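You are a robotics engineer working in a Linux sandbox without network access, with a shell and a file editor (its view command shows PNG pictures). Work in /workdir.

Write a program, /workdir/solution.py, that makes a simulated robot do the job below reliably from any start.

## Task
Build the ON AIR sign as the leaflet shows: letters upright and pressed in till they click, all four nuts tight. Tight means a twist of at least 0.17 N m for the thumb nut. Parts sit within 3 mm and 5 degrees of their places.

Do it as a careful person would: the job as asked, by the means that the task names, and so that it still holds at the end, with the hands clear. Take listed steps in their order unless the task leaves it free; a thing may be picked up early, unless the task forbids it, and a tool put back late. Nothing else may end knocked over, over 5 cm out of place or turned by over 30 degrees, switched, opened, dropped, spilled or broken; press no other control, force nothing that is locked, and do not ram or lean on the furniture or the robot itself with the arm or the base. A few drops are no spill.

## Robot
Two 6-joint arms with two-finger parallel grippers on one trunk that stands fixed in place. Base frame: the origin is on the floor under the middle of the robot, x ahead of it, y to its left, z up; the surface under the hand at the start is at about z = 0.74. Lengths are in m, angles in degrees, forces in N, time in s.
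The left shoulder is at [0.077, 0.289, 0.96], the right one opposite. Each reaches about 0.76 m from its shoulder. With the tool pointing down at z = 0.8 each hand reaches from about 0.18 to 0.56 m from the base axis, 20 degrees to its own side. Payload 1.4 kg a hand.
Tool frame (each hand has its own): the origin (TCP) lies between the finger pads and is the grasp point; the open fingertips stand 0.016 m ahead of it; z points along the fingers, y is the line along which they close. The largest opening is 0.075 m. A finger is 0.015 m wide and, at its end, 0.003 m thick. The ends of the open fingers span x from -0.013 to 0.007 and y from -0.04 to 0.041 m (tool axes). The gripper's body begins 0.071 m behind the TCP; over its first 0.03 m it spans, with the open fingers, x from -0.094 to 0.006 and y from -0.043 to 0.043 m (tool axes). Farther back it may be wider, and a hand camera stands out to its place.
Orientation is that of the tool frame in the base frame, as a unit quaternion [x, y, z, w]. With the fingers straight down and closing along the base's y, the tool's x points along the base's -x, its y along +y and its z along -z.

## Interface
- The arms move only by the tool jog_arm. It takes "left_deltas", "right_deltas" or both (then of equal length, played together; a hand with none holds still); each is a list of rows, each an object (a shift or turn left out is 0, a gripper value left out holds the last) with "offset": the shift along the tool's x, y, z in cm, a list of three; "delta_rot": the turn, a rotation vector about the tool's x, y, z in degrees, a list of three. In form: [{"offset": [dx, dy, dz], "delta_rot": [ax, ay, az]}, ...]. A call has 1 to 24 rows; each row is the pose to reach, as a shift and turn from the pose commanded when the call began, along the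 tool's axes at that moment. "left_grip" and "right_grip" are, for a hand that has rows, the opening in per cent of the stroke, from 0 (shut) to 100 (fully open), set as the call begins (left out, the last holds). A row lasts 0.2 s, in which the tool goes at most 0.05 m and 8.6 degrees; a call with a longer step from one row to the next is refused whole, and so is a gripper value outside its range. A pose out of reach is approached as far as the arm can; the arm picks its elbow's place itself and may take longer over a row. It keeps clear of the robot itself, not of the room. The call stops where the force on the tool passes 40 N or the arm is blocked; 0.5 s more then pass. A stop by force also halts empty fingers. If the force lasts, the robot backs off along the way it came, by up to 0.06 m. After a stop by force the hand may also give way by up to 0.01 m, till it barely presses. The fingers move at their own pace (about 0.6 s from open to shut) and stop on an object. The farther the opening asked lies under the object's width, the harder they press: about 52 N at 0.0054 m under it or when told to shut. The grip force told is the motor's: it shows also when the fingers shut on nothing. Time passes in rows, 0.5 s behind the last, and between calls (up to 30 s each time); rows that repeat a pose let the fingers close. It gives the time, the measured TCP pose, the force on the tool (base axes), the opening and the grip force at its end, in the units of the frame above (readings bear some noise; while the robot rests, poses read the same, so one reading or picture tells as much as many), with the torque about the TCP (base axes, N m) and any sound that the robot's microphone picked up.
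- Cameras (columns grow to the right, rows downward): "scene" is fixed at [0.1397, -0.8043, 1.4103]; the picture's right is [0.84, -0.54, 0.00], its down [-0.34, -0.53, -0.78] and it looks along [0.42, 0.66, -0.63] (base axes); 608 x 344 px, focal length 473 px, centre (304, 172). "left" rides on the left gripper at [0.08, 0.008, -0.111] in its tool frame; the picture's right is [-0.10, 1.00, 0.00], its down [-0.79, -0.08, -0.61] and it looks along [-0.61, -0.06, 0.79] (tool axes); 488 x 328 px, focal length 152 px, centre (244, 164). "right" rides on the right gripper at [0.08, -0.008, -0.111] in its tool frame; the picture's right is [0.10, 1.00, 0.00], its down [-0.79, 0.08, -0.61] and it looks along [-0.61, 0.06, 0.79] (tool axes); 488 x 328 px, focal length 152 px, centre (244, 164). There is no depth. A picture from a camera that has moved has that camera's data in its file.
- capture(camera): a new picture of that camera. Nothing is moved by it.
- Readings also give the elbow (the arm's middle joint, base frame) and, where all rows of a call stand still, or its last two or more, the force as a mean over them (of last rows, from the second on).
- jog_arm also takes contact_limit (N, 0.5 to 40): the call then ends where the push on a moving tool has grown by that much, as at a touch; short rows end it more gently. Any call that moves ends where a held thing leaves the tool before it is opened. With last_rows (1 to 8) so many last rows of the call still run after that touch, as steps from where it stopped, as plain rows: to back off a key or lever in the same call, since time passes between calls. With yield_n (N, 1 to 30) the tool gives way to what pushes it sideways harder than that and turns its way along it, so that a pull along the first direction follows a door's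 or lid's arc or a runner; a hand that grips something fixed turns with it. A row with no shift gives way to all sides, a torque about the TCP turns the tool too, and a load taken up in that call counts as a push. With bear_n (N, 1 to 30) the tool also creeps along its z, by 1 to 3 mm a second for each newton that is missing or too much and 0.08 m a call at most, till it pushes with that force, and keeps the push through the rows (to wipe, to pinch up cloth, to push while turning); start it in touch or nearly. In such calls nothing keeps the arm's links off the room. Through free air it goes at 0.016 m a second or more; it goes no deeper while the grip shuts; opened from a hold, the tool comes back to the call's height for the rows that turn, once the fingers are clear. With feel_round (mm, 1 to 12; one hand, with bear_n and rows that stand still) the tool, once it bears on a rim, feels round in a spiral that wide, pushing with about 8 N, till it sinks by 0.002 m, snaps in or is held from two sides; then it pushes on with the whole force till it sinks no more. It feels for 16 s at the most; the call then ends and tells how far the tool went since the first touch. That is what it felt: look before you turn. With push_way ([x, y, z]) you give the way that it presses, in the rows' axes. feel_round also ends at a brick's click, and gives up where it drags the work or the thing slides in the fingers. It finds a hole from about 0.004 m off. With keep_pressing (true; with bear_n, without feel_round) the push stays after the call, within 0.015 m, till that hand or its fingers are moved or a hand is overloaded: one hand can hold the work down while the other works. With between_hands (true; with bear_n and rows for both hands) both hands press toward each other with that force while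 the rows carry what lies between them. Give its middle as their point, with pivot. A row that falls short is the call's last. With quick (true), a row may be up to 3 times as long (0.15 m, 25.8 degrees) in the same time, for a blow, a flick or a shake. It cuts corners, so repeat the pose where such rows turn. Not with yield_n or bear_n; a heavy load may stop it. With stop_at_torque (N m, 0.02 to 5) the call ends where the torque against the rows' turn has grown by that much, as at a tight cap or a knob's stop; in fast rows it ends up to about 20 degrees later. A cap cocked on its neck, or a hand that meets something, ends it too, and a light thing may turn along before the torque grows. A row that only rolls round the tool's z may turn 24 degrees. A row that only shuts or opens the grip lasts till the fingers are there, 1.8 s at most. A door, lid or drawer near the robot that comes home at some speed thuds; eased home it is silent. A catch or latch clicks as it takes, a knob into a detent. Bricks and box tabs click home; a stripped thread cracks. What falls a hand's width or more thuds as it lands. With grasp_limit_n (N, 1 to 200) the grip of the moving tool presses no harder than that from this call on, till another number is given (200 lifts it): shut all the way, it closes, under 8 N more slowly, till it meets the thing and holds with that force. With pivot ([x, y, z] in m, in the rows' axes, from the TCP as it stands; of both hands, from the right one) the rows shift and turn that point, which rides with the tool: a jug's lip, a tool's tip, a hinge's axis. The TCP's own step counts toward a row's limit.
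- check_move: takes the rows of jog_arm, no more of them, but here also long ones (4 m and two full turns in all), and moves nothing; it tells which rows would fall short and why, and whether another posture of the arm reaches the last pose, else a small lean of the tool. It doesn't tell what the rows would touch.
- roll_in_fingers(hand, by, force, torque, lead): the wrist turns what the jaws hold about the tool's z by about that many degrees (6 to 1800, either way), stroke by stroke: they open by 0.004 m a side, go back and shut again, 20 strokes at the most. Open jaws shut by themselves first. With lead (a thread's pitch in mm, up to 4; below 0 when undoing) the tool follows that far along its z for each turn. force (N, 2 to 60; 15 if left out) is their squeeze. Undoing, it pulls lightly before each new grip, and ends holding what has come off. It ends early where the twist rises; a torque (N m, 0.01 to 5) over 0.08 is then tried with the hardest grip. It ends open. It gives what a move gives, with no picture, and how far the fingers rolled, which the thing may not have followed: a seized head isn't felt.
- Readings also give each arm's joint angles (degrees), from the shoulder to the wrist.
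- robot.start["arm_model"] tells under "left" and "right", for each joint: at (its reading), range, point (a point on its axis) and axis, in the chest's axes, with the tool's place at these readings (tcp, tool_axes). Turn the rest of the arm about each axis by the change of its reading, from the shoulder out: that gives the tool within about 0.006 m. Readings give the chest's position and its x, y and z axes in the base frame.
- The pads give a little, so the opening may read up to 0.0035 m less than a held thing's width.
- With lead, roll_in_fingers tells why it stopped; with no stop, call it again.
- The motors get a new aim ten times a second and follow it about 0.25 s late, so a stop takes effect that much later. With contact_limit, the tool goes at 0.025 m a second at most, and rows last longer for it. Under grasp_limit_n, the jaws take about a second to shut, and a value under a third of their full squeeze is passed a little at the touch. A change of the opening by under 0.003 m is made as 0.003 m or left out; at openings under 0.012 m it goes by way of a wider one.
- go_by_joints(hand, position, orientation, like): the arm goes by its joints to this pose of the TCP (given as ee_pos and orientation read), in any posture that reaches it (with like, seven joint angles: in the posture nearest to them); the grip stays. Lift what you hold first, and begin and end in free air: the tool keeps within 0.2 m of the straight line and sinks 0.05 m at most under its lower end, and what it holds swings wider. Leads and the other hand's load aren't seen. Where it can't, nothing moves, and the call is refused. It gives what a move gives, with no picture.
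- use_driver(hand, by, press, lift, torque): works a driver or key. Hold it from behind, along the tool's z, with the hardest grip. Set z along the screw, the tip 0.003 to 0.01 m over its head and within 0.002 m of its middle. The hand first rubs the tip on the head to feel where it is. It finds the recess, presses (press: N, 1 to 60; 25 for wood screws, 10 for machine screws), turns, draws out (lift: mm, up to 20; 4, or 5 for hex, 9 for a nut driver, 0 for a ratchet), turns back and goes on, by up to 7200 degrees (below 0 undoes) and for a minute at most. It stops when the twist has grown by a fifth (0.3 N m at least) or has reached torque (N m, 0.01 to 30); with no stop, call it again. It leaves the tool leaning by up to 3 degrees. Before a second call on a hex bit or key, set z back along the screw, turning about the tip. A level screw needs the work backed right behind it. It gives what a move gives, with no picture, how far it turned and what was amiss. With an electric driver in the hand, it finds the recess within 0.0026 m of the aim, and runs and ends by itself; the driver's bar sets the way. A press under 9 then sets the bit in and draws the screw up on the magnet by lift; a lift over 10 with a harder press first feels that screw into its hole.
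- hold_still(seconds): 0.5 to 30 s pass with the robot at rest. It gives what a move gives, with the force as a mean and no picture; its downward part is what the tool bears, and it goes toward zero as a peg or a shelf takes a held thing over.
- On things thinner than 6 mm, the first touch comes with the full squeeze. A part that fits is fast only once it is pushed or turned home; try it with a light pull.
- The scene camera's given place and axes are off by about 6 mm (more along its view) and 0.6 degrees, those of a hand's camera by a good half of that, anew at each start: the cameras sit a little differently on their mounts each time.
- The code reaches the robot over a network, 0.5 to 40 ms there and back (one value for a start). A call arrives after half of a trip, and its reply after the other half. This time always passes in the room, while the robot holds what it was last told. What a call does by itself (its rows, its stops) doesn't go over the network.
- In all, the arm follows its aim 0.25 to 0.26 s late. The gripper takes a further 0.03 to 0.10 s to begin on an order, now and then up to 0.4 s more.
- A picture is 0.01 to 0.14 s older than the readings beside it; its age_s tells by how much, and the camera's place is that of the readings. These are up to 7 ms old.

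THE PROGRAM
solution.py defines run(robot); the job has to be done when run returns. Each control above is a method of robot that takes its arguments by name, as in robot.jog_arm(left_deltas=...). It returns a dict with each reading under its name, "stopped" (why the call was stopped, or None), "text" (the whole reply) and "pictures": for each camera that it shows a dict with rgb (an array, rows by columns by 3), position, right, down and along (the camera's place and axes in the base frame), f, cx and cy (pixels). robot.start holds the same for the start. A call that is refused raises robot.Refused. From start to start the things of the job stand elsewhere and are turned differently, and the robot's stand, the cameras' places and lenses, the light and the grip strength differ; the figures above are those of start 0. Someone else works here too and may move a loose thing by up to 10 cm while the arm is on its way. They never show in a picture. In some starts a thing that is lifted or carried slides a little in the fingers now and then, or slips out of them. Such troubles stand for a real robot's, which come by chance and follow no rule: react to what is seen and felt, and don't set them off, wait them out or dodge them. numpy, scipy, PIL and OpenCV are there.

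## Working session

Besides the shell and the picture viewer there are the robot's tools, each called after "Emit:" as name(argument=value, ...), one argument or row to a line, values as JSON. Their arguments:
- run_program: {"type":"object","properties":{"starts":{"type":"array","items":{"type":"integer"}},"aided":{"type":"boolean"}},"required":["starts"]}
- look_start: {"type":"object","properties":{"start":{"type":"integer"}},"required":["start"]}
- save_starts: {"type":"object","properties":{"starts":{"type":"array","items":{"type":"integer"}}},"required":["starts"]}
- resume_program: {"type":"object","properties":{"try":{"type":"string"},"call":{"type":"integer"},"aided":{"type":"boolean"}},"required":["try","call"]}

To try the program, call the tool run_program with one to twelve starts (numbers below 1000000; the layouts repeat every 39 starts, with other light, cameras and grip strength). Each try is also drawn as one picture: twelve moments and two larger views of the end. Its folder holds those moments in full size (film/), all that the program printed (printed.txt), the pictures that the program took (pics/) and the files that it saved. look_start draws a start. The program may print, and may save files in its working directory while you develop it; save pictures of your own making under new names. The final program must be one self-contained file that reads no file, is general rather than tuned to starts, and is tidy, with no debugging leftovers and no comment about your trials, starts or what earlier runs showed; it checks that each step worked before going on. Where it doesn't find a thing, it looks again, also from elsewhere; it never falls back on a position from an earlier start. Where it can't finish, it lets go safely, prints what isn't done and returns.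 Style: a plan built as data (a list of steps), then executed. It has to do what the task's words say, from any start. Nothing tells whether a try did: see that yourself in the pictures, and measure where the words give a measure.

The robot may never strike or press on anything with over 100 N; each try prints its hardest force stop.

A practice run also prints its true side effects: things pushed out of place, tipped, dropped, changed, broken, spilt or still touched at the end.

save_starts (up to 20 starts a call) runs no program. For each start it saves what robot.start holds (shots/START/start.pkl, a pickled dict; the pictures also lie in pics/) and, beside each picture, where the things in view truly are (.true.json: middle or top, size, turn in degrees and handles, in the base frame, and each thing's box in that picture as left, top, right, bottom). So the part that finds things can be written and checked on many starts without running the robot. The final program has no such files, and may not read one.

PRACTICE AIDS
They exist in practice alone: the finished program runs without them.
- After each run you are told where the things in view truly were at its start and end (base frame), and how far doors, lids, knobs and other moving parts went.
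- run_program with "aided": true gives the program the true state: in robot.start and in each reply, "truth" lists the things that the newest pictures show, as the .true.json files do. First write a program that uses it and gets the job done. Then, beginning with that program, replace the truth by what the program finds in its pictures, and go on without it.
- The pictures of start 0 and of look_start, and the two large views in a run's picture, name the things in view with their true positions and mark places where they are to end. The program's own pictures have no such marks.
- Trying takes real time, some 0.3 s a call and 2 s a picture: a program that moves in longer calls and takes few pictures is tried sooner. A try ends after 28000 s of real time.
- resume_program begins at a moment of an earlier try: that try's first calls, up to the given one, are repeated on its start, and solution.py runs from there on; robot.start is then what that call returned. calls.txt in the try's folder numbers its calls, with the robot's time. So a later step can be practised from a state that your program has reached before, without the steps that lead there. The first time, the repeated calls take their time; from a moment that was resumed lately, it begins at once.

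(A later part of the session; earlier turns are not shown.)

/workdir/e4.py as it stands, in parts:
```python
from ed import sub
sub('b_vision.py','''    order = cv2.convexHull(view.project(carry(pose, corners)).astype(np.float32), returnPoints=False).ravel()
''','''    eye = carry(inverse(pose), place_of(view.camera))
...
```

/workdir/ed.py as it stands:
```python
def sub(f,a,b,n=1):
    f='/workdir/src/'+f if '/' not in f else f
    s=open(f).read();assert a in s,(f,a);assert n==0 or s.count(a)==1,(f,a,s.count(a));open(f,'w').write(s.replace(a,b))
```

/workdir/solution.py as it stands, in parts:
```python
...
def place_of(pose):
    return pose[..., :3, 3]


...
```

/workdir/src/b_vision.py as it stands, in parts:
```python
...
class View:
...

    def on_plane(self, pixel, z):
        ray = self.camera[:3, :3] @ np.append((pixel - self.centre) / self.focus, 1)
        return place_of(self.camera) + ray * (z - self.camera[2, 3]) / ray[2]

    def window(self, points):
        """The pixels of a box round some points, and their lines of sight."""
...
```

```bash
cd /workdir && python3 - <<'EOF'
import ast,re,collections
src=open('core.py').read();t=ast.parse(src)
names=collections.Counter(re.findall(r'[A-Za-z_]\w*',re.sub(r'""".*?"""|#.*','',src,flags=0)))
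defs=set()
for n in ast.walk(t):
    if isinstance(n,(ast.FunctionDef,ast.ClassDef)): defs.add(n.name)
    if isinstance(n,ast.Name) and isinstance(n.ctx,ast.Store): defs.add(n.id)
    if isinstance(n,ast.Attribute) and isinstance(n.ctx,ast.Store): defs.add(n.attr)
    if isinstance(n,ast.alias): defs.add(n.asname or n.name)
    if isinstance(n,ast.arg): defs.add(n.arg)
print([d for d in defs if names[d]<2])
for f in ast.walk(t):
    if isinstance(f,ast.FunctionDef):
        st={n.id for n in ast.walk(f) if isinstance(n,ast.Name) and isinstance(n.ctx,ast.Store)}|{a.arg for a in ast.walk(f) if isinstance(a,ast.arg)}
        ld={n.id for n in ast.walk(f) if isinstance(n,ast.Name) and isinstance(n.ctx,ast.Load)}
        if st-ld-{'_','self'}: print(f.name,st-ld-{'_'})
L=src.split('\n');print(len(L),[(w,sum(len(l)>w for l in L)) for w in (120,130,140,150)])
EOF
```

```text
['on_plane', 'run']
fit_fingers {'pose', 'reach'}
fit_cover {'reach'}
2919 [(120, 94), (130, 43), (140, 9), (150, 2)]
```

```bash
cd /workdir && grep -l on_plane *.py | head; cat > e1.py <<'EOF'
from ed import sub
sub('b_vision.py','''    def on_plane(self, pixel, z):
        ray = self.camera[:3, :3] @ np.append((pixel - self.centre) / self.focus, 1)
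        return place_of(self.camera) + ray * (z - self.camera[2, 3]) / ray[2]

''','')
EOF
python3 e1.py; python3 build.py; python3 build.py dev.py xc.py xr.py && rm -rf src_088 && cp -r src src_088 && cp solution.py sol_088.py && tail -3 solution.py | cut -c1-100; cat hl.sh
```

```text
core.py
sol_071.py
sol_079.py
sol_086.py
solution.py
z31.py
import ok
_mr=make_room
def make_room(h,t):
    r=_mr(h,t);say('MAKE_ROOM',r,'slid',1000*h.bench.slid,'moved',1000*h.bench.moved,'stand',mm(h.be
#!/bin/bash
# hl.sh run [width]: high-level log
R=runs/$1; [ -d $R ] || R=$(ls -d runs/$1* | tail -1)
grep -v "^  #\|^ALIGHT\|^STROKE\|^LOOK\|^CHECKP\|^TOUCH\|^RELAY\|^TURNING" $R/log.txt | sed 's/np.float64//g; s/array(//g; s/carry_out //g; s/([0-9.]*s)//; s/\([0-9]\{3\}\)\.[0-9]*/\1/g' | tr -s ' ' | grep -v "^SINK ((-0.005\|^SEE_STRAY_RING \[\]" | cut -c1-${2:-170}
```

Emit:
run_program(
  starts=[195,197,198,200,201,202,203,204,205,206,207,209],
)

```text
start 195: the program ran to its end; ended at 2136 s after 1109 calls; force stops 0; side effects: none; picture: runs/088_start195/film.png
truly, at the start (base frame, m): sign case middle [0.511, -0.101, 0.768], turned -88.0 degrees; spacer sleeve middle [0.364, -0.353, 0.75], turned 102.0 degrees; spacer sleeve middle [0.409, -0.346, 0.75], turned -139.0 degrees; spacer sleeve middle [0.518, -0.337, 0.75], turned -12.0 degrees; spacer sleeve middle [0.35, -0.247, 0.75], turned 31.0 degrees; clear cover middle [0.622, -0.069, 0.802], turned -88.0 degrees; red letter tile middle [0.377, 0.009, 0.749], turned 132.0 degrees; orange letter tile middle [0.377, 0.287, 0.749], turned -61.0 degrees; yellow letter tile middle [0.49, 0.328, 0.749], turned -103.0 degrees; green letter tile middle [0.607, 0.181, 0.749], turned -35.0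 degrees; blue letter tile middle [0.397, 0.144, 0.749], turned 21.0 degrees; thumb nut middle [0.5, -0.423, 0.747], turned 72.0 degrees; thumb nut middle [0.384, -0.153, 0.747], turned 109.0 degrees; thumb nut middle [0.744, -0.182, 0.747], turned 35.0 degrees; thumb nut middle [0.572, -0.496, 0.747], turned -41.0 degrees; cover stand middle [0.622, -0.069, 0.752], turned -88.0 degrees
truly, at the end (base frame, m): sign case middle [0.511, -0.102, 0.768], turned -89.0 degrees; spacer sleeve middle [0.551, -0.263, 0.771], turned 34.0 degrees; spacer sleeve middle [0.47, 0.059, 0.771], turned 24.0 degrees; spacer sleeve middle [0.542, 0.061, 0.771], turned 67.0 degrees; clear cover middle [0.511, -0.101, 0.783], turned -88.0 degrees; red letter tile middle [0.508, 0.014, 0.766], turned 91.0 degrees; orange letter tile middle [0.509, -0.038, 0.766], turned -88.0 degrees; yellow letter tile middle [0.511, -0.114, 0.766], turned -88.0 degrees; green letter tile middle [0.512, -0.166, 0.766], turned -88.0 degrees; blue letter tile middle [0.514, -0.218, 0.766], turned -89.0 degrees; thumb nut middle [0.47, 0.059, 0.793], turned 111.0 degrees; thumb nut middle [0.542, 0.061, 0.793], turned 110.0 degrees; thumb nut middle [0.479, -0.265, 0.793], turned 4.0 degrees; thumb nut middle [0.551, -0.263, 0.793], turned -33.0 degrees
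Setback (put a sleeve on stud 2): the sleeve is not where it was
The sign is built.

start 197: the program ran to its end; ended at 1828 s after 914 calls; force stops 0; side effects: none; picture: runs/088_start197/film.png
truly, at the start (base frame, m): sign case middle [0.357, -0.099, 0.768], turned -91.0 degrees; spacer sleeve middle [0.252, 0.036, 0.75], turned 129.0 degrees; spacer sleeve middle [0.264, -0.202, 0.75], turned 138.0 degrees; spacer sleeve middle [0.193, -0.105, 0.75], turned 35.0 degrees; spacer sleeve middle [0.379, -0.425, 0.75], turned 100.0 degrees; clear cover middle [0.462, -0.104, 0.802], turned -88.0 degrees; red letter tile middle [0.44, 0.135, 0.749], turned 80.0 degrees; orange letter tile middle [0.27, 0.259, 0.749], turned 10.0 degrees; yellow letter tile middle [0.455, 0.251, 0.749], turned -43.0 degrees; green letter tile middle [0.343, 0.355, 0.749], turned -18.0 degrees; blue letter tile middle [0.241, 0.161, 0.749], turned -20.0 degrees; thumb nut middle [0.365, -0.369, 0.747], turned 90.0 degrees; thumb nut middle [0.442, -0.441, 0.747], turned -174.0 degrees; thumb nut middle [0.531, 0.001, 0.747], turned -157.0 degrees; thumb nut middle [0.298, -0.387, 0.747], turned 173.0 degrees; cover stand middle [0.462, -0.104, 0.752], turned -88.0 degrees
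truly, at the end (base frame, m): sign case middle [0.358, -0.098, 0.768], turned -92.0 degrees; spacer sleeve middle [0.398, 0.062, 0.771], turned 111.0 degrees; spacer sleeve middle [0.389, -0.262, 0.771], turned 166.0 degrees; spacer sleeve middle [0.318, -0.259, 0.771], turned 19.0 degrees; spacer sleeve middle [0.327, 0.065, 0.771], turned -175.0 degrees; clear cover middle [0.358, -0.098, 0.783], turned -92.0 degrees; red letter tile middle [0.362, 0.018, 0.766], turned -92.0 degrees; orange letter tile middle [0.36, -0.034, 0.766], turned -92.0 degrees; yellow letter tile middle [0.358, -0.11, 0.766], turned -92.0 degrees; green letter tile middle [0.356, -0.162, 0.766], turned -91.0 degrees; blue letter tile middle [0.354, -0.214, 0.766], turned -92.0 degrees; thumb nut middle [0.399, 0.062, 0.793], turned 62.0 degrees; thumb nut middle [0.389, -0.261, 0.793], turned -162.0 degrees; thumb nut middle [0.317, -0.259, 0.793], turned 166.0 degrees; thumb nut middle [0.327, 0.065, 0.793], turned -130.0 degrees; cover stand middle [0.464, -0.105, 0.752], turned -87.0 degrees
Setback (lay the cover over the studs): the cover is not where it was
The sign is built.

start 198: the program ran to its end; ended at 1931 s after 999 calls; force stops 0; side effects: none; picture: runs/088_start198/film.png
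truly, at the start (base frame, m): sign case middle [0.423, -0.025, 0.768], turned -91.0 degrees; spacer sleeve middle [0.233, -0.291, 0.75], turned -80.0 degrees; spacer sleeve middle [0.261, 0.003, 0.75], turned -177.0 degrees; spacer sleeve middle [0.286, -0.18, 0.75], turned 30.0 degrees; spacer sleeve middle [0.468, -0.377, 0.75], turned -15.0 degrees; clear cover middle [0.525, 0.0, 0.802], turned -90.0 degrees; red letter tile middle [0.35, 0.224, 0.749], turned -48.0 degrees; orange letter tile middle [0.583, 0.276, 0.749], turned 84.0 degrees; yellow letter tile middle [0.369, 0.372, 0.749], turned -163.0 degrees; green letter tile middle [0.314, 0.05, 0.749], turned -165.0 degrees; blue letter tile middle [0.302, 0.137, 0.749], turned 29.0 degrees; thumb nut middle [0.595, 0.055, 0.747], turned -147.0 degrees; thumb nut middle [0.317, -0.021, 0.747], turned 33.0 degrees; thumb nut middle [0.378, -0.357, 0.747], turned -171.0 degrees; thumb nut middle [0.51, -0.27, 0.747], turned 73.0 degrees; cover stand middle [0.525, 0.0, 0.752], turned -90.0 degrees
truly, at the end (base frame, m): sign case middle [0.424, -0.025, 0.768], turned -91.0 degrees; spacer sleeve middle [0.385, -0.186, 0.771], turned -158.0 degrees; spacer sleeve middle [0.463, 0.137, 0.771], turned 153.0 degrees; spacer sleeve middle [0.392, 0.139, 0.771], turned -48.0 degrees; spacer sleeve middle [0.455, -0.187, 0.771], turned 89.0 degrees; clear cover middle [0.423, -0.024, 0.783], turned -91.0 degrees; red letter tile middle [0.426, 0.091, 0.766], turned -91.0 degrees; orange letter tile middle [0.425, 0.039, 0.766], turned 89.0 degrees; yellow letter tile middle [0.424, -0.037, 0.766], turned -92.0 degrees; green letter tile middle [0.422, -0.088, 0.766], turned -91.0 degrees; blue letter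 tile middle [0.421, -0.14, 0.766], turned -91.0 degrees; thumb nut middle [0.384, -0.186, 0.793], turned 151.0 degrees; thumb nut middle [0.463, 0.137, 0.793], turned 112.0 degrees; thumb nut middle [0.391, 0.138, 0.793], turned 122.0 degrees; thumb nut middle [0.456, -0.187, 0.793], turned 62.0 degrees
Setback (tighten a nut on stud 1): the arm was stopped on its way: stopped in row 6 (left hand): the held thing left the tool; the commanded pose is now the measured one
The sign is built.

start 200: the program ran to its end; ended at 2136 s after 1123 calls; force stops 0; side effects: none; picture: runs/088_start200/film.png
truly, at the start (base frame, m): sign case middle [0.355, -0.085, 0.768], turned -87.0 degrees; spacer sleeve middle [0.185, -0.357, 0.75], turned -55.0 degrees; spacer sleeve middle [0.237, -0.344, 0.75], turned 5.0 degrees; spacer sleeve middle [0.19, -0.13, 0.75], turned 160.0 degrees; spacer sleeve middle [0.556, -0.249, 0.75], turned 165.0 degrees; clear cover middle [0.473, -0.083, 0.802], turned -89.0 degrees; red letter tile middle [0.215, -0.033, 0.749], turned -60.0 degrees; orange letter tile middle [0.536, 0.082, 0.749], turned 179.0 degrees; yellow letter tile middle [0.557, -0.107, 0.749], turned 3.0 degrees; green letter tile middle [0.313, 0.272, 0.749], turned 175.0 degrees; blue letter tile middle [0.22, 0.138, 0.749], turned -139.0 degrees; thumb nut middle [0.346, -0.352, 0.747], turned 165.0 degrees; thumb nut middle [0.369, -0.445, 0.747], turned -30.0 degrees; thumb nut middle [0.298, -0.353, 0.747], turned 9.0 degrees; thumb nut middle [0.48, -0.383, 0.747], turned -158.0 degrees; cover stand middle [0.473, -0.083, 0.752], turned -89.0 degrees
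truly, at the end (base frame, m): sign case middle [0.355, -0.085, 0.768], turned -87.0 degrees; spacer sleeve middle [0.328, -0.249, 0.771], turned -23.0 degrees; spacer sleeve middle [0.311, 0.075, 0.771], turned 154.0 degrees; spacer sleeve middle [0.399, -0.245, 0.771], turned 97.0 degrees; spacer sleeve middle [0.382, 0.078, 0.771], turned -168.0 degrees; clear cover middle [0.354, -0.084, 0.783], turned -87.0 degrees; red letter tile middle [0.349, 0.031, 0.766], turned -87.0 degrees; orange letter tile middle [0.351, -0.021, 0.766], turned 93.0 degrees; yellow letter tile middle [0.356, -0.097, 0.766], turned -87.0 degrees; green letter tile middle [0.359, -0.149, 0.766], turned 94.0 degrees; blue letter tile middle [0.362, -0.201, 0.766], turned -87.0 degrees; thumb nut middle [0.328, -0.249, 0.793], turned 179.0 degrees; thumb nut middle [0.4, -0.245, 0.793], turned -1.0 degrees; thumb nut middle [0.382, 0.079, 0.793], turned -23.0 degrees; thumb nut middle [0.31, 0.075, 0.793], turned -102.0 degrees; cover stand middle [0.471, -0.083, 0.752], turned -89.0 degrees
Setback (press in the letter I): the arm was stopped on its way: stopped in row 7 (left hand): the held thing left the tool; the commanded pose is now the measured one
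Setback (put a sleeve on stud 4): no clear way
The sign is built.

start 201: the program ran to its end; ended at 2139 s after 1133 calls; force stops 0; side effects: none; picture: runs/088_start201/film.png
truly, at the start (base frame, m): sign case middle [0.453, -0.069, 0.768], turned 90.0 degrees; spacer sleeve middle [0.545, -0.455, 0.75], turned 99.0 degrees; spacer sleeve middle [0.4, -0.367, 0.75], turned 163.0 degrees; spacer sleeve middle [0.696, -0.185, 0.75], turned -4.0 degrees; spacer sleeve middle [0.583, -0.366, 0.75], turned -130.0 degrees; clear cover middle [0.651, 0.046, 0.802], turned -87.0 degrees; red letter tile middle [0.667, 0.309, 0.749], turned -179.0 degrees; orange letter tile middle [0.447, 0.434, 0.749], turned -59.0 degrees; yellow letter tile middle [0.355, 0.187, 0.749], turned 156.0 degrees; green letter tile middle [0.469, 0.268, 0.749], turned 146.0 degrees; blue letter tile middle [0.358, 0.296, 0.749], turned 66.0 degrees; thumb nut middle [0.541, -0.315, 0.747], turned 63.0 degrees; thumb nut middle [0.447, -0.301, 0.747], turned 137.0 degrees; thumb nut middle [0.59, -0.221, 0.747], turned -22.0 degrees; thumb nut middle [0.701, -0.134, 0.747], turned -140.0 degrees
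truly, at the end (base frame, m): sign case middle [0.451, -0.069, 0.768], turned 90.0 degrees; spacer sleeve middle [0.416, -0.231, 0.771], turned 37.0 degrees; spacer sleeve middle [0.488, -0.231, 0.771], turned 173.0 degrees; spacer sleeve middle [0.486, 0.094, 0.771], turned -6.0 degrees; spacer sleeve middle [0.415, 0.093, 0.771], turned -68.0 degrees; clear cover middle [0.452, -0.068, 0.783], turned -89.0 degrees; red letter tile middle [0.452, -0.185, 0.766], turned 91.0 degrees; orange letter tile middle [0.452, -0.133, 0.766], turned -89.0 degrees; yellow letter tile middle [0.451, -0.057, 0.766], turned 90.0 degrees; green letter tile middle [0.451, -0.005, 0.766], turned 90.0 degrees; blue letter tile middle [0.45, 0.047, 0.766], turned 90.0 degrees; thumb nut middle [0.488, -0.231, 0.793], turned 114.0 degrees; thumb nut middle [0.416, -0.231, 0.793], turned 137.0 degrees; thumb nut middle [0.414, 0.093, 0.793], turned 0.0 degrees; thumb nut middle [0.486, 0.093, 0.793], turned -103.0 degrees
Setback (press in the letter A): the arm was stopped on its way: stopped in row 6 (left hand): the held thing left the tool; the commanded pose is now the measured one
The sign is built.

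start 202: the program ran to its end; ended at 1819 s after 928 calls; force stops 0; side effects: none; picture: runs/088_start202/film.png
truly, at the start (base frame, m): sign case middle [0.44, 0.043, 0.768], turned -90.0 degrees; spacer sleeve middle [0.487, -0.288, 0.75], turned 101.0 degrees; spacer sleeve middle [0.33, -0.009, 0.75], turned 38.0 degrees; spacer sleeve middle [0.285, -0.01, 0.75], turned 138.0 degrees; spacer sleeve middle [0.484, -0.211, 0.75], turned 142.0 degrees; clear cover middle [0.571, 0.011, 0.802], turned -86.0 degrees; red letter tile middle [0.38, 0.374, 0.749], turned 121.0 degrees; orange letter tile middle [0.308, 0.266, 0.749], turned -37.0 degrees; yellow letter tile middle [0.702, 0.243, 0.749], turned -28.0 degrees; green letter tile middle [0.328, 0.123, 0.749], turned -117.0 degrees; blue letter tile middle [0.519, 0.276, 0.749], turned 150.0 degrees; thumb nut middle [0.584, -0.381, 0.747], turned 166.0 degrees; thumb nut middle [0.275, -0.088, 0.747], turned -159.0 degrees; thumb nut middle [0.288, -0.255, 0.747], turned 27.0 degrees; thumb nut middle [0.371, -0.166, 0.747], turned -174.0 degrees; cover stand middle [0.571, 0.011, 0.752], turned -86.0 degrees
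truly, at the end (base frame, m): sign case middle [0.44, 0.044, 0.768], turned -90.0 degrees; spacer sleeve middle [0.476, -0.119, 0.771], turned 161.0 degrees; spacer sleeve middle [0.405, 0.205, 0.771], turned 85.0 degrees; spacer sleeve middle [0.478, 0.205, 0.771], turned 125.0 degrees; spacer sleeve middle [0.403, -0.118, 0.771], turned 158.0 degrees; clear cover middle [0.441, 0.043, 0.783], turned -90.0 degrees; red letter tile middle [0.441, 0.16, 0.766], turned 90.0 degrees; orange letter tile middle [0.44, 0.108, 0.766], turned -90.0 degrees; yellow letter tile middle [0.44, 0.032, 0.766], turned -90.0 degrees; green letter tile middle [0.44, -0.02, 0.766], turned -90.0 degrees; blue letter tile middle [0.439, -0.072, 0.766], turned -90.0 degrees; thumb nut middle [0.403, -0.118, 0.793], turned -61.0 degrees; thumb nut middle [0.477, 0.205, 0.793], turned -132.0 degrees; thumb nut middle [0.475, -0.119, 0.793], turned 25.0 degrees; thumb nut middle [0.405, 0.206, 0.793], turned -59.0 degrees
The sign is built.

start 203: the program ran to its end; ended at 1968 s after 1004 calls; force stops 0; side effects: none; picture: runs/088_start203/film.png
truly, at the start (base frame, m): sign case middle [0.401, -0.079, 0.768], turned -90.0 degrees; spacer sleeve middle [0.51, -0.416, 0.75], turned -167.0 degrees; spacer sleeve middle [0.409, -0.298, 0.75], turned -166.0 degrees; spacer sleeve middle [0.584, -0.258, 0.75], turned 115.0 degrees; spacer sleeve middle [0.226, -0.041, 0.75], turned -143.0 degrees; clear cover middle [0.514, 0.013, 0.802], turned -86.0 degrees; red letter tile middle [0.558, 0.289, 0.749], turned 123.0 degrees; orange letter tile middle [0.341, 0.268, 0.749], turned -107.0 degrees; yellow letter tile middle [0.286, 0.015, 0.749],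 turned 87.0 degrees; green letter tile middle [0.592, 0.044, 0.749], turned 5.0 degrees; blue letter tile middle [0.422, 0.182, 0.749], turned 25.0 degrees; thumb nut middle [0.198, -0.112, 0.747], turned -124.0 degrees; thumb nut middle [0.327, -0.429, 0.747], turned -82.0 degrees; thumb nut middle [0.264, -0.262, 0.747], turned 53.0 degrees; thumb nut middle [0.278, -0.063, 0.747], turned 168.0 degrees; cover stand middle [0.514, 0.013, 0.752], turned -86.0 degrees
truly, at the end (base frame, m): sign case middle [0.402, -0.079, 0.768], turned -90.0 degrees; spacer sleeve middle [0.437, -0.241, 0.771], turned -157.0 degrees; spacer sleeve middle [0.366, 0.083, 0.771], turned -24.0 degrees; spacer sleeve middle [0.366, -0.241, 0.771], turned -138.0 degrees; spacer sleeve middle [0.438, 0.084, 0.771], turned 80.0 degrees; clear cover middle [0.401, -0.078, 0.783], turned -90.0 degrees; red letter tile middle [0.402, 0.037, 0.766], turned 90.0 degrees; orange letter tile middle [0.402, -0.015, 0.766], turned 90.0 degrees; yellow letter tile middle [0.402, -0.091, 0.766], turned -90.0 degrees; green letter tile middle [0.402, -0.143, 0.766], turned -91.0 degrees; blue letter tile middle [0.401, -0.195, 0.766], turned -90.0 degrees; thumb nut middle [0.365, -0.24, 0.793], turned -177.0 degrees; thumb nut middle [0.366, 0.084, 0.793], turned -101.0 degrees; thumb nut middle [0.437, -0.241, 0.793], turned -6.0 degrees; thumb nut middle [0.438, 0.083, 0.793], turned -177.0 degrees
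Setback (press in the letter I): the I is not where it was
The sign is built.

start 204: the program ran to its end; ended at 2048 s after 1064 calls; force stops 0; side effects: none; picture: runs/088_start204/film.png
truly, at the start (base frame, m): sign case middle [0.426, -0.118, 0.768], turned -90.0 degrees; spacer sleeve middle [0.497, -0.473, 0.75], turned -176.0 degrees; spacer sleeve middle [0.308, -0.23, 0.75], turned 129.0 degrees; spacer sleeve middle [0.44, -0.391, 0.75], turned -98.0 degrees; spacer sleeve middle [0.325, -0.355, 0.75], turned -9.0 degrees; clear cover middle [0.581, -0.168, 0.802], turned -91.0 degrees; red letter tile middle [0.587, 0.172, 0.749], turned -142.0 degrees; orange letter tile middle [0.36, 0.124, 0.749], turned 126.0 degrees; yellow letter tile middle [0.307, -0.023, 0.749], turned 65.0 degrees; green letter tile middle [0.337, 0.268, 0.749], turned -148.0 degrees; blue letter tile middle [0.498, 0.135, 0.749], turned 103.0 degrees; thumb nut middle [0.371, -0.477, 0.747], turned -56.0 degrees; thumb nut middle [0.637, -0.362, 0.747], turned -43.0 degrees; thumb nut middle [0.294, -0.404, 0.747], turned 103.0 degrees; thumb nut middle [0.461, -0.586, 0.747], turned 154.0 degrees; cover stand middle [0.581, -0.168, 0.752], turned -91.0 degrees
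truly, at the end (base frame, m): sign case middle [0.426, -0.117, 0.768], turned -90.0 degrees; spacer sleeve middle [0.39, 0.044, 0.771], turned 98.0 degrees; spacer sleeve middle [0.461, 0.044, 0.771], turned -157.0 degrees; clear cover middle [0.426, -0.117, 0.783], turned -90.0 degrees; red letter tile middle [0.426, -0.001, 0.766], turned -90.0 degrees; orange letter tile middle [0.426, -0.053, 0.766], turned -89.0 degrees; yellow letter tile middle [0.427, -0.129, 0.766], turned -90.0 degrees; green letter tile middle [0.427, -0.181, 0.766], turned -90.0 degrees; blue letter tile middle [0.427, -0.233, 0.766], turned -90.0 degrees; thumb nut middle [0.461, 0.045, 0.793], turned -113.0 degrees; thumb nut middle [0.391, -0.279, 0.793], turned -57.0 degrees; thumb nut middle [0.389, 0.045, 0.793], turned 86.0 degrees; thumb nut middle [0.463, -0.279, 0.793], turned 100.0 degrees; cover stand middle [0.571, -0.172, 0.752], turned -91.0 degrees
Setback (press in the letter O): the O is not where it was
The sign is built.

start 205: the program ran to its end; ended at 2069 s after 1074 calls; force stops 0; side effects: none; picture: runs/088_start205/film.png
truly, at the start (base frame, m): sign case middle [0.461, 0.003, 0.768], turned -90.0 degrees; spacer sleeve middle [0.27, -0.216, 0.75], turned 38.0 degrees; spacer sleeve middle [0.307, -0.101, 0.75], turned 123.0 degrees; spacer sleeve middle [0.419, -0.367, 0.75], turned -140.0 degrees; spacer sleeve middle [0.329, -0.211, 0.75], turned -134.0 degrees; clear cover middle [0.565, 0.013, 0.802], turned -87.0 degrees; red letter tile middle [0.307, 0.221, 0.749], turned 64.0 degrees; orange letter tile middle [0.298, 0.357, 0.749], turned -18.0 degrees; yellow letter tile middle [0.785, 0.125, 0.749], turned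 101.0 degrees; green letter tile middle [0.323, -0.002, 0.749], turned 140.0 degrees; blue letter tile middle [0.376, 0.449, 0.749], turned 40.0 degrees; thumb nut middle [0.63, -0.114, 0.747], turned -2.0 degrees; thumb nut middle [0.318, -0.266, 0.747], turned 125.0 degrees; thumb nut middle [0.513, -0.425, 0.747], turned -43.0 degrees; thumb nut middle [0.453, -0.268, 0.747], turned 10.0 degrees; cover stand middle [0.565, 0.013, 0.752], turned -87.0 degrees
truly, at the end (base frame, m): sign case middle [0.459, 0.004, 0.768], turned -90.0 degrees; spacer sleeve middle [0.424, 0.166, 0.771], turned 5.0 degrees; spacer sleeve middle [0.495, 0.166, 0.771], turned 44.0 degrees; spacer sleeve middle [0.423, -0.157, 0.771], turned -123.0 degrees; spacer sleeve middle [0.494, -0.159, 0.771], turned -60.0 degrees; clear cover middle [0.458, 0.003, 0.783], turned -90.0 degrees; red letter tile middle [0.46, 0.12, 0.766], turned -90.0 degrees; orange letter tile middle [0.46, 0.068, 0.766], turned -90.0 degrees; yellow letter tile middle [0.459, -0.008, 0.766], turned -90.0 degrees; green letter tile middle [0.459, -0.06, 0.766], turned -90.0 degrees; blue letter tile middle [0.459, -0.112, 0.766], turned -91.0 degrees; thumb nut middle [0.496, 0.166, 0.793], turned 85.0 degrees; thumb nut middle [0.495, -0.158, 0.793], turned 122.0 degrees; thumb nut middle [0.423, -0.158, 0.793], turned -22.0 degrees; thumb nut middle [0.424, 0.166, 0.793], turned 84.0 degrees
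The sign is built.

start 206: the program ran to its end; ended at 2035 s after 1046 calls; force stops 0; side effects: none; picture: runs/088_start206/film.png
truly, at the start (base frame, m): sign case middle [0.358, -0.096, 0.768], turned -107.0 degrees; spacer sleeve middle [0.588, -0.212, 0.75], turned 150.0 degrees; spacer sleeve middle [0.497, -0.354, 0.75], turned 122.0 degrees; spacer sleeve middle [0.303, -0.323, 0.75], turned 73.0 degrees; spacer sleeve middle [0.521, -0.26, 0.75], turned -157.0 degrees; clear cover middle [0.516, -0.047, 0.802], turned -94.0 degrees; red letter tile middle [0.363, 0.386, 0.749], turned 4.0 degrees; orange letter tile middle [0.343, 0.298, 0.749], turned 171.0 degrees; yellow letter tile middle [0.387, 0.176, 0.749], turned 52.0 degrees; green letter tile middle [0.621, 0.231, 0.749], turned 121.0 degrees; blue letter tile middle [0.476, 0.216, 0.749], turned -131.0 degrees; thumb nut middle [0.355, -0.373, 0.747], turned 34.0 degrees; thumb nut middle [0.342, -0.436, 0.747], turned 105.0 degrees; thumb nut middle [0.59, -0.357, 0.747], turned 95.0 degrees; thumb nut middle [0.506, -0.306, 0.747], turned 124.0 degrees; cover stand middle [0.516, -0.047, 0.752], turned -94.0 degrees
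truly, at the end (base frame, m): sign case middle [0.358, -0.096, 0.768], turned -107.0 degrees; spacer sleeve middle [0.275, -0.239, 0.771], turned 177.0 degrees; spacer sleeve middle [0.372, 0.069, 0.771], turned 104.0 degrees; spacer sleeve middle [0.441, 0.048, 0.771], turned -142.0 degrees; spacer sleeve middle [0.344, -0.261, 0.771], turned -129.0 degrees; clear cover middle [0.359, -0.095, 0.783], turned -107.0 degrees; red letter tile middle [0.393, 0.015, 0.766], turned -108.0 degrees; orange letter tile middle [0.377, -0.034, 0.766], turned 73.0 degrees; yellow letter tile middle [0.355, -0.107, 0.766], turned -107.0 degrees; green letter tile middle [0.339, -0.157, 0.766], turned 73.0 degrees; blue letter tile middle [0.324, -0.206, 0.766], turned -108.0 degrees; thumb nut middle [0.441, 0.048, 0.793], turned 180.0 degrees; thumb nut middle [0.344, -0.261, 0.793], turned 129.0 degrees; thumb nut middle [0.276, -0.24, 0.793], turned 96.0 degrees; thumb nut middle [0.372, 0.07, 0.793], turned -135.0 degrees
Setback (put a sleeve on stud 3): no clear way
The sign is built.

start 207: the program ran to its end; ended at 1982 s after 1019 calls; force stops 0; side effects: none; picture: runs/088_start207/film.png
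truly, at the start (base frame, m): sign case middle [0.371, -0.068, 0.768], turned 88.0 degrees; spacer sleeve middle [0.463, -0.325, 0.75], turned -172.0 degrees; spacer sleeve middle [0.307, -0.3, 0.75], turned -87.0 degrees; spacer sleeve middle [0.239, -0.229, 0.75], turned -99.0 degrees; spacer sleeve middle [0.438, -0.402, 0.75], turned 150.0 degrees; clear cover middle [0.515, -0.098, 0.802], turned -97.0 degrees; red letter tile middle [0.354, 0.322, 0.749], turned -82.0 degrees; orange letter tile middle [0.49, 0.29, 0.749], turned -71.0 degrees; yellow letter tile middle [0.577, 0.143, 0.749], turned -179.0 degrees; green letter tile middle [0.271, 0.185, 0.749], turned -136.0 degrees; blue letter tile middle [0.398, 0.179, 0.749], turned -131.0 degrees; thumb nut middle [0.299, -0.412, 0.747], turned 66.0 degrees; thumb nut middle [0.227, -0.176, 0.747], turned 7.0 degrees; thumb nut middle [0.24, -0.276, 0.747], turned -127.0 degrees; thumb nut middle [0.357, -0.462, 0.747], turned -31.0 degrees; cover stand middle [0.515, -0.098, 0.752], turned -97.0 degrees
truly, at the end (base frame, m): sign case middle [0.371, -0.067, 0.768], turned 88.0 degrees; spacer sleeve middle [0.412, 0.093, 0.771], turned 155.0 degrees; spacer sleeve middle [0.402, -0.23, 0.771], turned -13.0 degrees; spacer sleeve middle [0.34, 0.096, 0.771], turned -174.0 degrees; spacer sleeve middle [0.331, -0.228, 0.771], turned 166.0 degrees; clear cover middle [0.372, -0.066, 0.783], turned -92.0 degrees; red letter tile middle [0.368, -0.183, 0.766], turned 88.0 degrees; orange letter tile middle [0.369, -0.131, 0.766], turned -92.0 degrees; yellow letter tile middle [0.372, -0.055, 0.766], turned 88.0 degrees; green letter tile middle [0.373, -0.003, 0.766], turned 88.0 degrees; blue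 letter tile middle [0.375, 0.049, 0.766], turned 89.0 degrees; thumb nut middle [0.402, -0.23, 0.793], turned 91.0 degrees; thumb nut middle [0.34, 0.096, 0.793], turned 45.0 degrees; thumb nut middle [0.412, 0.094, 0.793], turned 46.0 degrees; thumb nut middle [0.33, -0.228, 0.793], turned 0.0 degrees; cover stand middle [0.511, -0.098, 0.752], turned -97.0 degrees
Setback (press in the letter N): the N has not clicked
The sign is built.

start 209: the program ran to its end; ended at 2412 s after 1313 calls; force stops 0; side effects: none; picture: runs/088_start209/film.png
truly, at the start (base frame, m): sign case middle [0.475, -0.104, 0.768], turned -91.0 degrees; spacer sleeve middle [0.537, -0.369, 0.75], turned 132.0 degrees; spacer sleeve middle [0.282, -0.218, 0.75], turned 167.0 degrees; spacer sleeve middle [0.661, -0.241, 0.75], turned 38.0 degrees; spacer sleeve middle [0.497, -0.369, 0.75], turned -68.0 degrees; clear cover middle [0.603, -0.027, 0.802], turned -80.0 degrees; red letter tile middle [0.477, 0.14, 0.749], turned 46.0 degrees; orange letter tile middle [0.445, 0.32, 0.749], turned 114.0 degrees; yellow letter tile middle [0.344, 0.104, 0.749], turned 110.0 degrees; green letter tile middle [0.311, 0.246, 0.749], turned -68.0 degrees; blue letter tile middle [0.309, -0.035, 0.749], turned -138.0 degrees; thumb nut middle [0.307, -0.415, 0.747], turned -80.0 degrees; thumb nut middle [0.675, -0.43, 0.747], turned 164.0 degrees; thumb nut middle [0.606, -0.477, 0.747], turned 127.0 degrees; thumb nut middle [0.368, -0.252, 0.747], turned -94.0 degrees; cover stand middle [0.603, -0.027, 0.752], turned -80.0 degrees
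truly, at the end (base frame, m): sign case middle [0.475, -0.103, 0.768], turned -91.0 degrees; spacer sleeve middle [0.438, -0.265, 0.771], turned 152.0 degrees; spacer sleeve middle [0.512, 0.059, 0.771], turned -172.0 degrees; spacer sleeve middle [0.44, 0.059, 0.771], turned -126.0 degrees; clear cover middle [0.476, -0.103, 0.783], turned -91.0 degrees; red letter tile middle [0.476, 0.013, 0.766], turned 90.0 degrees; orange letter tile middle [0.476, -0.039, 0.766], turned 89.0 degrees; yellow letter tile middle [0.475, -0.115, 0.766], turned -91.0 degrees; green letter tile middle [0.474, -0.167, 0.766], turned -91.0 degrees; blue letter tile middle [0.474, -0.219, 0.766], turned -91.0 degrees; thumb nut middle [0.441, 0.059, 0.793], turned -128.0 degrees; thumb nut middle [0.437, -0.265, 0.793], turned 166.0 degrees; thumb nut middle [0.509, -0.266, 0.793], turned 171.0 degrees; thumb nut middle [0.513, 0.058, 0.793], turned -74.0 degrees
Setback (put a sleeve on stud 3): the arm was stopped on its way: stopped in row 7 (right hand): the held thing left the tool; the commanded pose is now the measured one
Setback (tighten a nut on stud 1): the nut is not where it was
The sign is built.
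```

```bash
cd /workdir; for s in 200 206 197 207; do echo "== $s"; ./hl.sh 088_start$s 200 | grep -B4 -A3 "SETBACK \(no clear\|the cover is not\|the N has\)"; done
```

```text
== 200
TAKE ('right', 'sleeve', -17, [ 187, -129, 739]), 'lean 0') 
PICK ('right', 'sleeve', -17, 0.018, [ 0.87, 0.17, 0.71, -0. , 0. , 0. ])) 
LOWER [ 0.07 -0.16 25.12 0.08 0.19 -0.07] 
=====STEP 9 put a sleeve on stud 4 cpu 96 real 877 sim 800
SETBACK no clear way < g pick find watch go
RECOVERED [('nut', [340, -356], 4), ('nut', [363, -446], 3), ('nut', [472, -387], 4), ('sleeve', [179, -359], 3), ('nut', [293, -354], 3)]
TAKE ('right', 'sleeve', -25, [ 179, -358, 738]), 'lean 0') 
PICK ('right', 'sleeve', -25, 0.018, [4.17, 0.03, 1.49, 0. , 0. , 0. ])) 
== 206
TAKE ('right', 'sleeve', 0, [ 516, -356, 738]), 'lean 0') 
PICK ('right', 'sleeve', 0, 0.018, [ 0.51, 0.29, 0.99, -0. , -0. , -0. ])) 
LOWER [ 2.05 -1.28 25.48 -0.98 0.07 -0.2 ] 
=====STEP 8 put a sleeve on stud 3 cpu 66 real 680 sim 579
SETBACK no clear way < g pick find travel go
RECOVERED [('nut', [361, -438], 2), ('nut', [366, -376], 2), ('sleeve', [540, -263], 4), ('nut', [524, -311], 4), ('sleeve', [607, -215], 5), ('nut', [609, -361], 5)]
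TAKE ('right', 'sleeve', 0, [ 541, -262, 738]), 'lean 0') 
PICK ('right', 'sleeve', 0, 0.018, [ 0.46, 0.27, -1.09, -0. , -0. , 0. ])) 
== 197
PICK ('right', 'sleeve', -17, 0.018, [ 1.25, 0.16, 0.13, 0. , 0. , -0. ])) 
LOWER [ 0.42 -0.39 28.37 0. 0.09 -0.19] 
=====STEP 10 lay the cover over the studs cpu 68 real 680 sim 588
COVERWAY right [ 0. -46. 0. -90. -0. -0.] 0
SETBACK the cover is not where it was < fit_cover_on_studs take_cover pinch_cover
RECOVERED [('nut', [531, -3], 5), ('nut', [360, -372], 3), ('nut', [434, -445], 3), ('nut', [294, -389], 3)]
COVERWAY right [ 40. -45.72 0. -87.75 23.51 -23.51] 4
COVER left [ 2.57 -0.62 92.83 -29.32 1.06 -0.44] holes z [33.58 68.83 28.47 63.73] TRUE cover case []
== 207
=====STEP 2 press in the letter N cpu 46 real 334 sim 169
TAKE ('left', 'N', 17, [497, 291, 740 ]), 'lean 0') 
PICK ('left', 'N', 17, 0.052, [-0.11, -0.01, 1.79, 0.19, -1.14, 0.18])) 
LOWER [-1.35 0.48 2.08 -0.81 0.57 0.25] 
SETBACK the N has not clicked < run run fit_letter
RECOVERED [('I', [277, 186], 5), ('R', [404, 180], 5), ('A', [585, 144], 6), ('sleeve', [245, -230], 3), ('sleeve', [312, -300], 3), ('sleeve', [472, -326], 3), ('sleeve', [447, -403], 4), ('nut', [23
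INSPECT ('N', [ 376 , -129, 772]), 'lean 4', []) 
SALVAGE_WAY ('right', 0, 0.052) 
```

```bash
cd /workdir && awk '/STEP 2 /,/STEP 3 /' runs/088_start207/log.txt | grep -v "capture\|^LOOK\|^ALIGHT" | sed 's/np.float64//g; s/array(//g' | cut -c1-135 | sed -n 14,75p; grep -B14 "SETBACK no clear" runs/088_start206/log.txt | cut -c1-140; grep -B10 "SETBACK no clear" runs/088_start200/log.txt | cut -c1-140
```

```text
TAKE ('left', 'N', 17, [497.37, 291.49, 740.4 ]), 'lean 0') (3.2s)
PICK ('left', 'N', 17, 0.052, [-0.11, -0.01,  1.79,  0.19, -1.14,  0.18])) (11.0s)
  #99 191.6 jog_ l n=24  [ 359.6 -143.1  833.7] F [0.5, -0.6, 0.8] w 0.051 T -0.01 
  #100 192.6 jog_ l n=2  [ 360.  -145.3  810.2] F [-0.9, -0.7, 0.8] w 0.051 T -0.03 
  #102 193.9 jog_ l n=3  [ 363.1 -142.4  811.1] F [2.8, -4.3, -0.7] w 0.051 T -0.02 
  #103 195.6 jog_ l n=6  [ 362.5 -145.8  802.6] F [-1.54, 2.37, 0.03] w 0.051 T 0.0 
  #104 197.5 jog_ l n=7  [ 362.3 -147.6  793.9] F [-0.55, 1.63, 1.1] w 0.051 T 0.0 
  #105 198.8 jog_ l n=4  [ 362.2 -147.6  793.4] F [-0.09, 0.58, 4.81] w 0.051 T 0.04 
SINK ((-0.005, -0.009, -0.013), (-0.2), (4.81)) (3.4s)
TOUCH left N h -0.2 toolxy [-1.49  0.35] yaw 0.0 rock -1.8 elbow 50 (6.7s)
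  #106 199.9 jog_ l n=3  [ 361.2 -141.5  799.8] F [1.2, -3.1, 0.0] w 0.051 T 0.02 
  #108 201.5 jog_ l n=4  [ 362.6 -142.5  811.8] F [0.4, -0.8, -1.5] w 0.051 T 0.04 
  #109 203.4 jog_ l n=7  [ 364.6 -143.6  800.3] F [-1.85, 1.87, -0.26] w 0.051 T 0.0 
  #110 204.5 jog_ l n=3  [ 362.4 -141.9  810.4] F [1.5, -2.6, -1.3] w 0.051 T -0.03 
  #111 206.4 jog_ l n=7  [ 364.1 -143.5  802. ] F [-1.98, 2.86, -0.01] w 0.051 T -0.01 
  #112 208.5 jog_ l n=8  [ 362.9 -144.3  792.6] F [-2.65, 3.24, 0.79] w 0.051 T 0.0 
  #113 210.2 jog_ l n=6  [ 364.2 -143.9  792.2] F [-1.41, 0.72, 1.62] w 0.051 T 0.0 
SINK ((-0.005, -0.009, -0.013), (-2.3), (1.62)) (4.2s)
TOUCH left N h -2.3 toolxy [1.21 0.46] yaw -0.4 rock -1.8 elbow 47 (11.5s)
LOWER [-1.35  0.48  2.08 -0.81  0.57  0.25] (28.1s)
  #114 211.2 jog_ l n=1 {'grasp_limit_n': 200, 'left_grip': 76.0} [ 364.8 -144.   787.8] F [-2.67, 2.84, 0.22] w 0.057 T 0.0 
  #115 212.7 jog_ l n=5  [ 366.1 -143.1  817.5] F [-1.5, 2.6, -1.2] w 0.057 T -0.03 
  #116 218.0 jog_ l n=22  [268.5 421.3 926.5] F [1.18, 0.44, 0.12] w 0.057 T -0.03 
  #117 220.9 jog_ r n=12  [ 374.9 -128.5  812.5] F [-1.4, -0.49, -0.14] w 0.0 T -0.01 
  #119 222.2 jog_ r n=3  [ 369.1 -134.6  813.4] F [1.6, 1.1, -0.7] w 0.0 T -0.01 
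  #120 224.1 jog_ r n=7  [ 369.  -134.   797.4] F [0.9, -0.09, 0.24] w 0.0 T 0.01 
  #121 225.2 jog_ r n=3  [ 371.1 -131.7  815. ] F [0.0, 0.3, -0.7] w 0.0 T -0.01 
  #122 227.1 jog_ r n=7  [ 370.8 -132.8  799.1] F [0.62, 0.4, 0.26] w 0.0 T -0.03 
  #123 229.2 jog_ r n=8  [ 371.7 -131.7  794. ] F [-0.28, -0.22, 2.5] w 0.0 T -0.01 
SINK ((-0.005, -0.009, -0.013), (1.0), (2.5)) (1.4s)
TOUCH right None h 1.0 toolxy [-1.31 -0.55] yaw -0.1 rock 0.5 elbow 95 (4.6s)
  #124 230.3 jog_ r n=3  [ 371.7 -131.6  793.3] F [-1.04, -0.79, 8.79] w 0.0 T 0.0 
  #125 231.4 jog_ r n=3  [ 372.  -132.1  793. ] F [-0.85, -0.71, 13.29] w 0.0 T -0.02 
  #126 232.6 jog_ r n=3  [ 371.9 -132.2  792.7] F [0.05, -0.33, 18.42] w 0.0 T 0.02 
  #127 233.7 jog_ r n=3  [ 371.7 -132.1  792.4] F [-0.66, -0.23, 22.36] w 0.0 T 0.0 
  #128 234.8 jog_ r n=3  [ 371.8 -131.9  791.8] F [-0.15, 0.03, 26.08] w 0.0 T 0.0 
  #129 235.9 jog_ r n=3  [ 368.6 -134.4  787.1] F [-1.0, -0.37, 33.81] w 0.0 T 0.04 
  #130 237.0 jog_ r n=3  [ 370.8 -133.3  794.5] F [-1.2, -0.5, -0.9] w 0.0 T 0.04 
  #131 238.5 jog_ r n=5  [ 371.3 -133.8  825.7] F [0.1, -0.5, -0.9] w 0.0 T 0.01 
SETBACK the N has not clicked < run run carry_out carry_out fit_letter
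CHECKPOINT r131 131
  #132 239.9 jog_ r n=4  [ 371.5 -134.1  849.9] F [0.4, 0.0, 0.0] w 0.0 T -0.02 
  #133 242.8 jog_ r n=12  [ 271.2 -416.6  928.4] F [0.6, -0.5, -0.2] w 0.0 T 0.0 
  #134 244.5 jog_ l n=6  [255.2 404.6 928.8] F [0.71, 0.59, 0.69] w 0.057 T -0.02 
  #136 247.0 jog_ l n=9  [477.3 409.  920.6] F [-2.23, -0.57, -0.61] w 0.057 T -0.02 
  #138 249.2 jog_ l n=8  [579.1 277.6 925.7] F [-1.86, -0.07, 0.12] w 0.057 T 0.01 
  #140 251.2 jog_ l n=7  [523.9 137.1 933.2] F [-2.69, 0.64, -0.88] w 0.057 T 0.03 
  #142 254.8 jog_ l n=11  [377.3  93.8 920.7] F [1.41, -1.14, -0.06] w 0.057 T 0.01 
  #144 257.7 jog_ l n=11  [386.2  64.5 931.9] F [-1.3, 0.54, -0.3] w 0.057 T -0.03 
  #146 261.2 jog_ l n=14  [270.9 421.7 928.7] F [1.47, 0.56, 0.23] w 0.057 T 0.03 
  #147 262.9 jog_ r n=6  [ 254.5 -399.   929. ] F [1.31, -0.65, 0.42] w 0.0 T -0.05 
  #149 265.4 jog_ r n=9  [ 470.9 -407.1  914.7] F [-2.44, 0.18, -0.68] w 0.0 T 0.03 
  #151 267.4 jog_ r n=7  [ 583.  -286.   918.1] F [-1.32, 0.28, -0.32] w 0.0 T 0.0 
  #153 269.4 jog_ r n=7  [ 522.4 -149.3  928.1] F [-2.82, -0.82, -0.79] w 0.0 T 0.01 
  #155 272.4 jog_ r n=11  [ 381.7 -106.8  916.4] F [1.71, 1.16, 0.36] w 0.0 T -0.04 
  #157 275.3 jog_ r n=11  [389.5 -80.2 929.6] F [-1.01, -0.53, -0.23] w 0.0 T -0.01 
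  #159 278.6 jog_ r n=13  [ 271.3 -418.   927.5] F [1.46, -0.75, 0.77] w 0.0 T -0.02 
RECOVERED [('I', [277, 186], 5), ('R', [404, 180], 5), ('A', [585, 144], 6), ('sleeve', [245, -230], 3), ('sleeve', [312, -300], 3), ('
  #160 297.1 jog_ r n=16  [369.4 -79.8 859.1] F [-2.17, -0.95, -0.16] w 0.0 T -0.04 
INSPECT ('N', [ 376.3 , -129.64,  772.19]), 'lean 4', []) (0.1s)
SALVAGE_WAY ('right', 0, 0.052) (0.0s)
  #162 299.2 jog_ r n=5  [ 368.  -134.9  824.2] F [-0.25, -0.19, 0.28] w 0.0 T -0.06 
  #355 572.5 jog_ r n=6  [370.8  62.8 826.9] F [-2.27, -2.2, -0.09] w 0.0162 T -0.05 
ALIGHT (True, array([0.91, 0.82])) (2.8s)
  #356 574.2 jog_ r n=6  [371.1  64.8 820.2] F [-2.09, -2.51, 0.93] w 0.0162 T -0.02 
  #357 575.5 jog_ r n=4  [371.7  63.4 812.2] F [-1.31, -0.77, 0.21] w 0.0162 T 0.06 
SINK ((-0.005, -0.009, -0.013), np.float64(-9.7), np.float64(0.21)) (3.8s)
TOUCH right sleeve h -9.7 toolxy [-0.8  -0.88] yaw 0.1 rock -1.8 elbow 46 (6.5s)
LOWER [ 2.05 -1.28 25.48 -0.98  0.07 -0.2 ] (33.9s)
  #358 576.8 jog_ r n=4  [372.1  65.4 789.1] F [-0.1, -0.1, 0.2] w 0.0162 T -0.01 
  #359 577.8 jog_ r n=1 {'grasp_limit_n': 200, 'right_grip': 30.666666666666664} [370.8  63.8 783. ] F [1.12, 0.84, 0.32] w 0.0232 T -0.01 
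  #360 579.3 jog_ r n=5  [371.6  61.8 811.5] F [0.1, 0.0, -0.9] w 0.0232 T 0.01 
  #361 capture 63
LOOK case [ 0.83  0.64  0.09 -0.06] (0.5s)
=====STEP 8 put a sleeve on stud 3 cpu 66 real 680 sim 579.3
CHECKPOINT s8 361
SETBACK no clear way < g pick find travel go
  #506 799.2 jog_ r n=1 {'grasp_limit_n': 200, 'right_grip': 30.666666666666664} [ 398.7 -248.6  783.4] F [0.59, -0.59, 0.59] w 0.0228 T 0.0
  #507 800.7 jog_ r n=5  [ 398.3 -248.   814.6] F [0.4, 0.3, -1.3] w 0.0228 T 0.0 
  #508 capture 95
LOOK case [-0.18 -0.25  0.05  0.13] (0.5s)
=====STEP 9 put a sleeve on stud 4 cpu 96 real 877 sim 800.7
CHECKPOINT s9 508
  #509 805.1 jog_ r n=18  [ 182.2 -360.4  799.8] F [0.1, -0.3, 0.1] w 0.0228 T -0.01 
  #510 806.0 jog_ r n=1 {'grasp_limit_n': 200, 'right_grip': 48.0} [ 181.9 -361.6  799.9] F [-0.17, 0.47, 0.66] w 0.0357 T -0.03 
  #511 capture 96
LOOK case [ 1.5   0.7  -0.31 -0.13] (0.5s)
SETBACK no clear way < g pick find watch go
```

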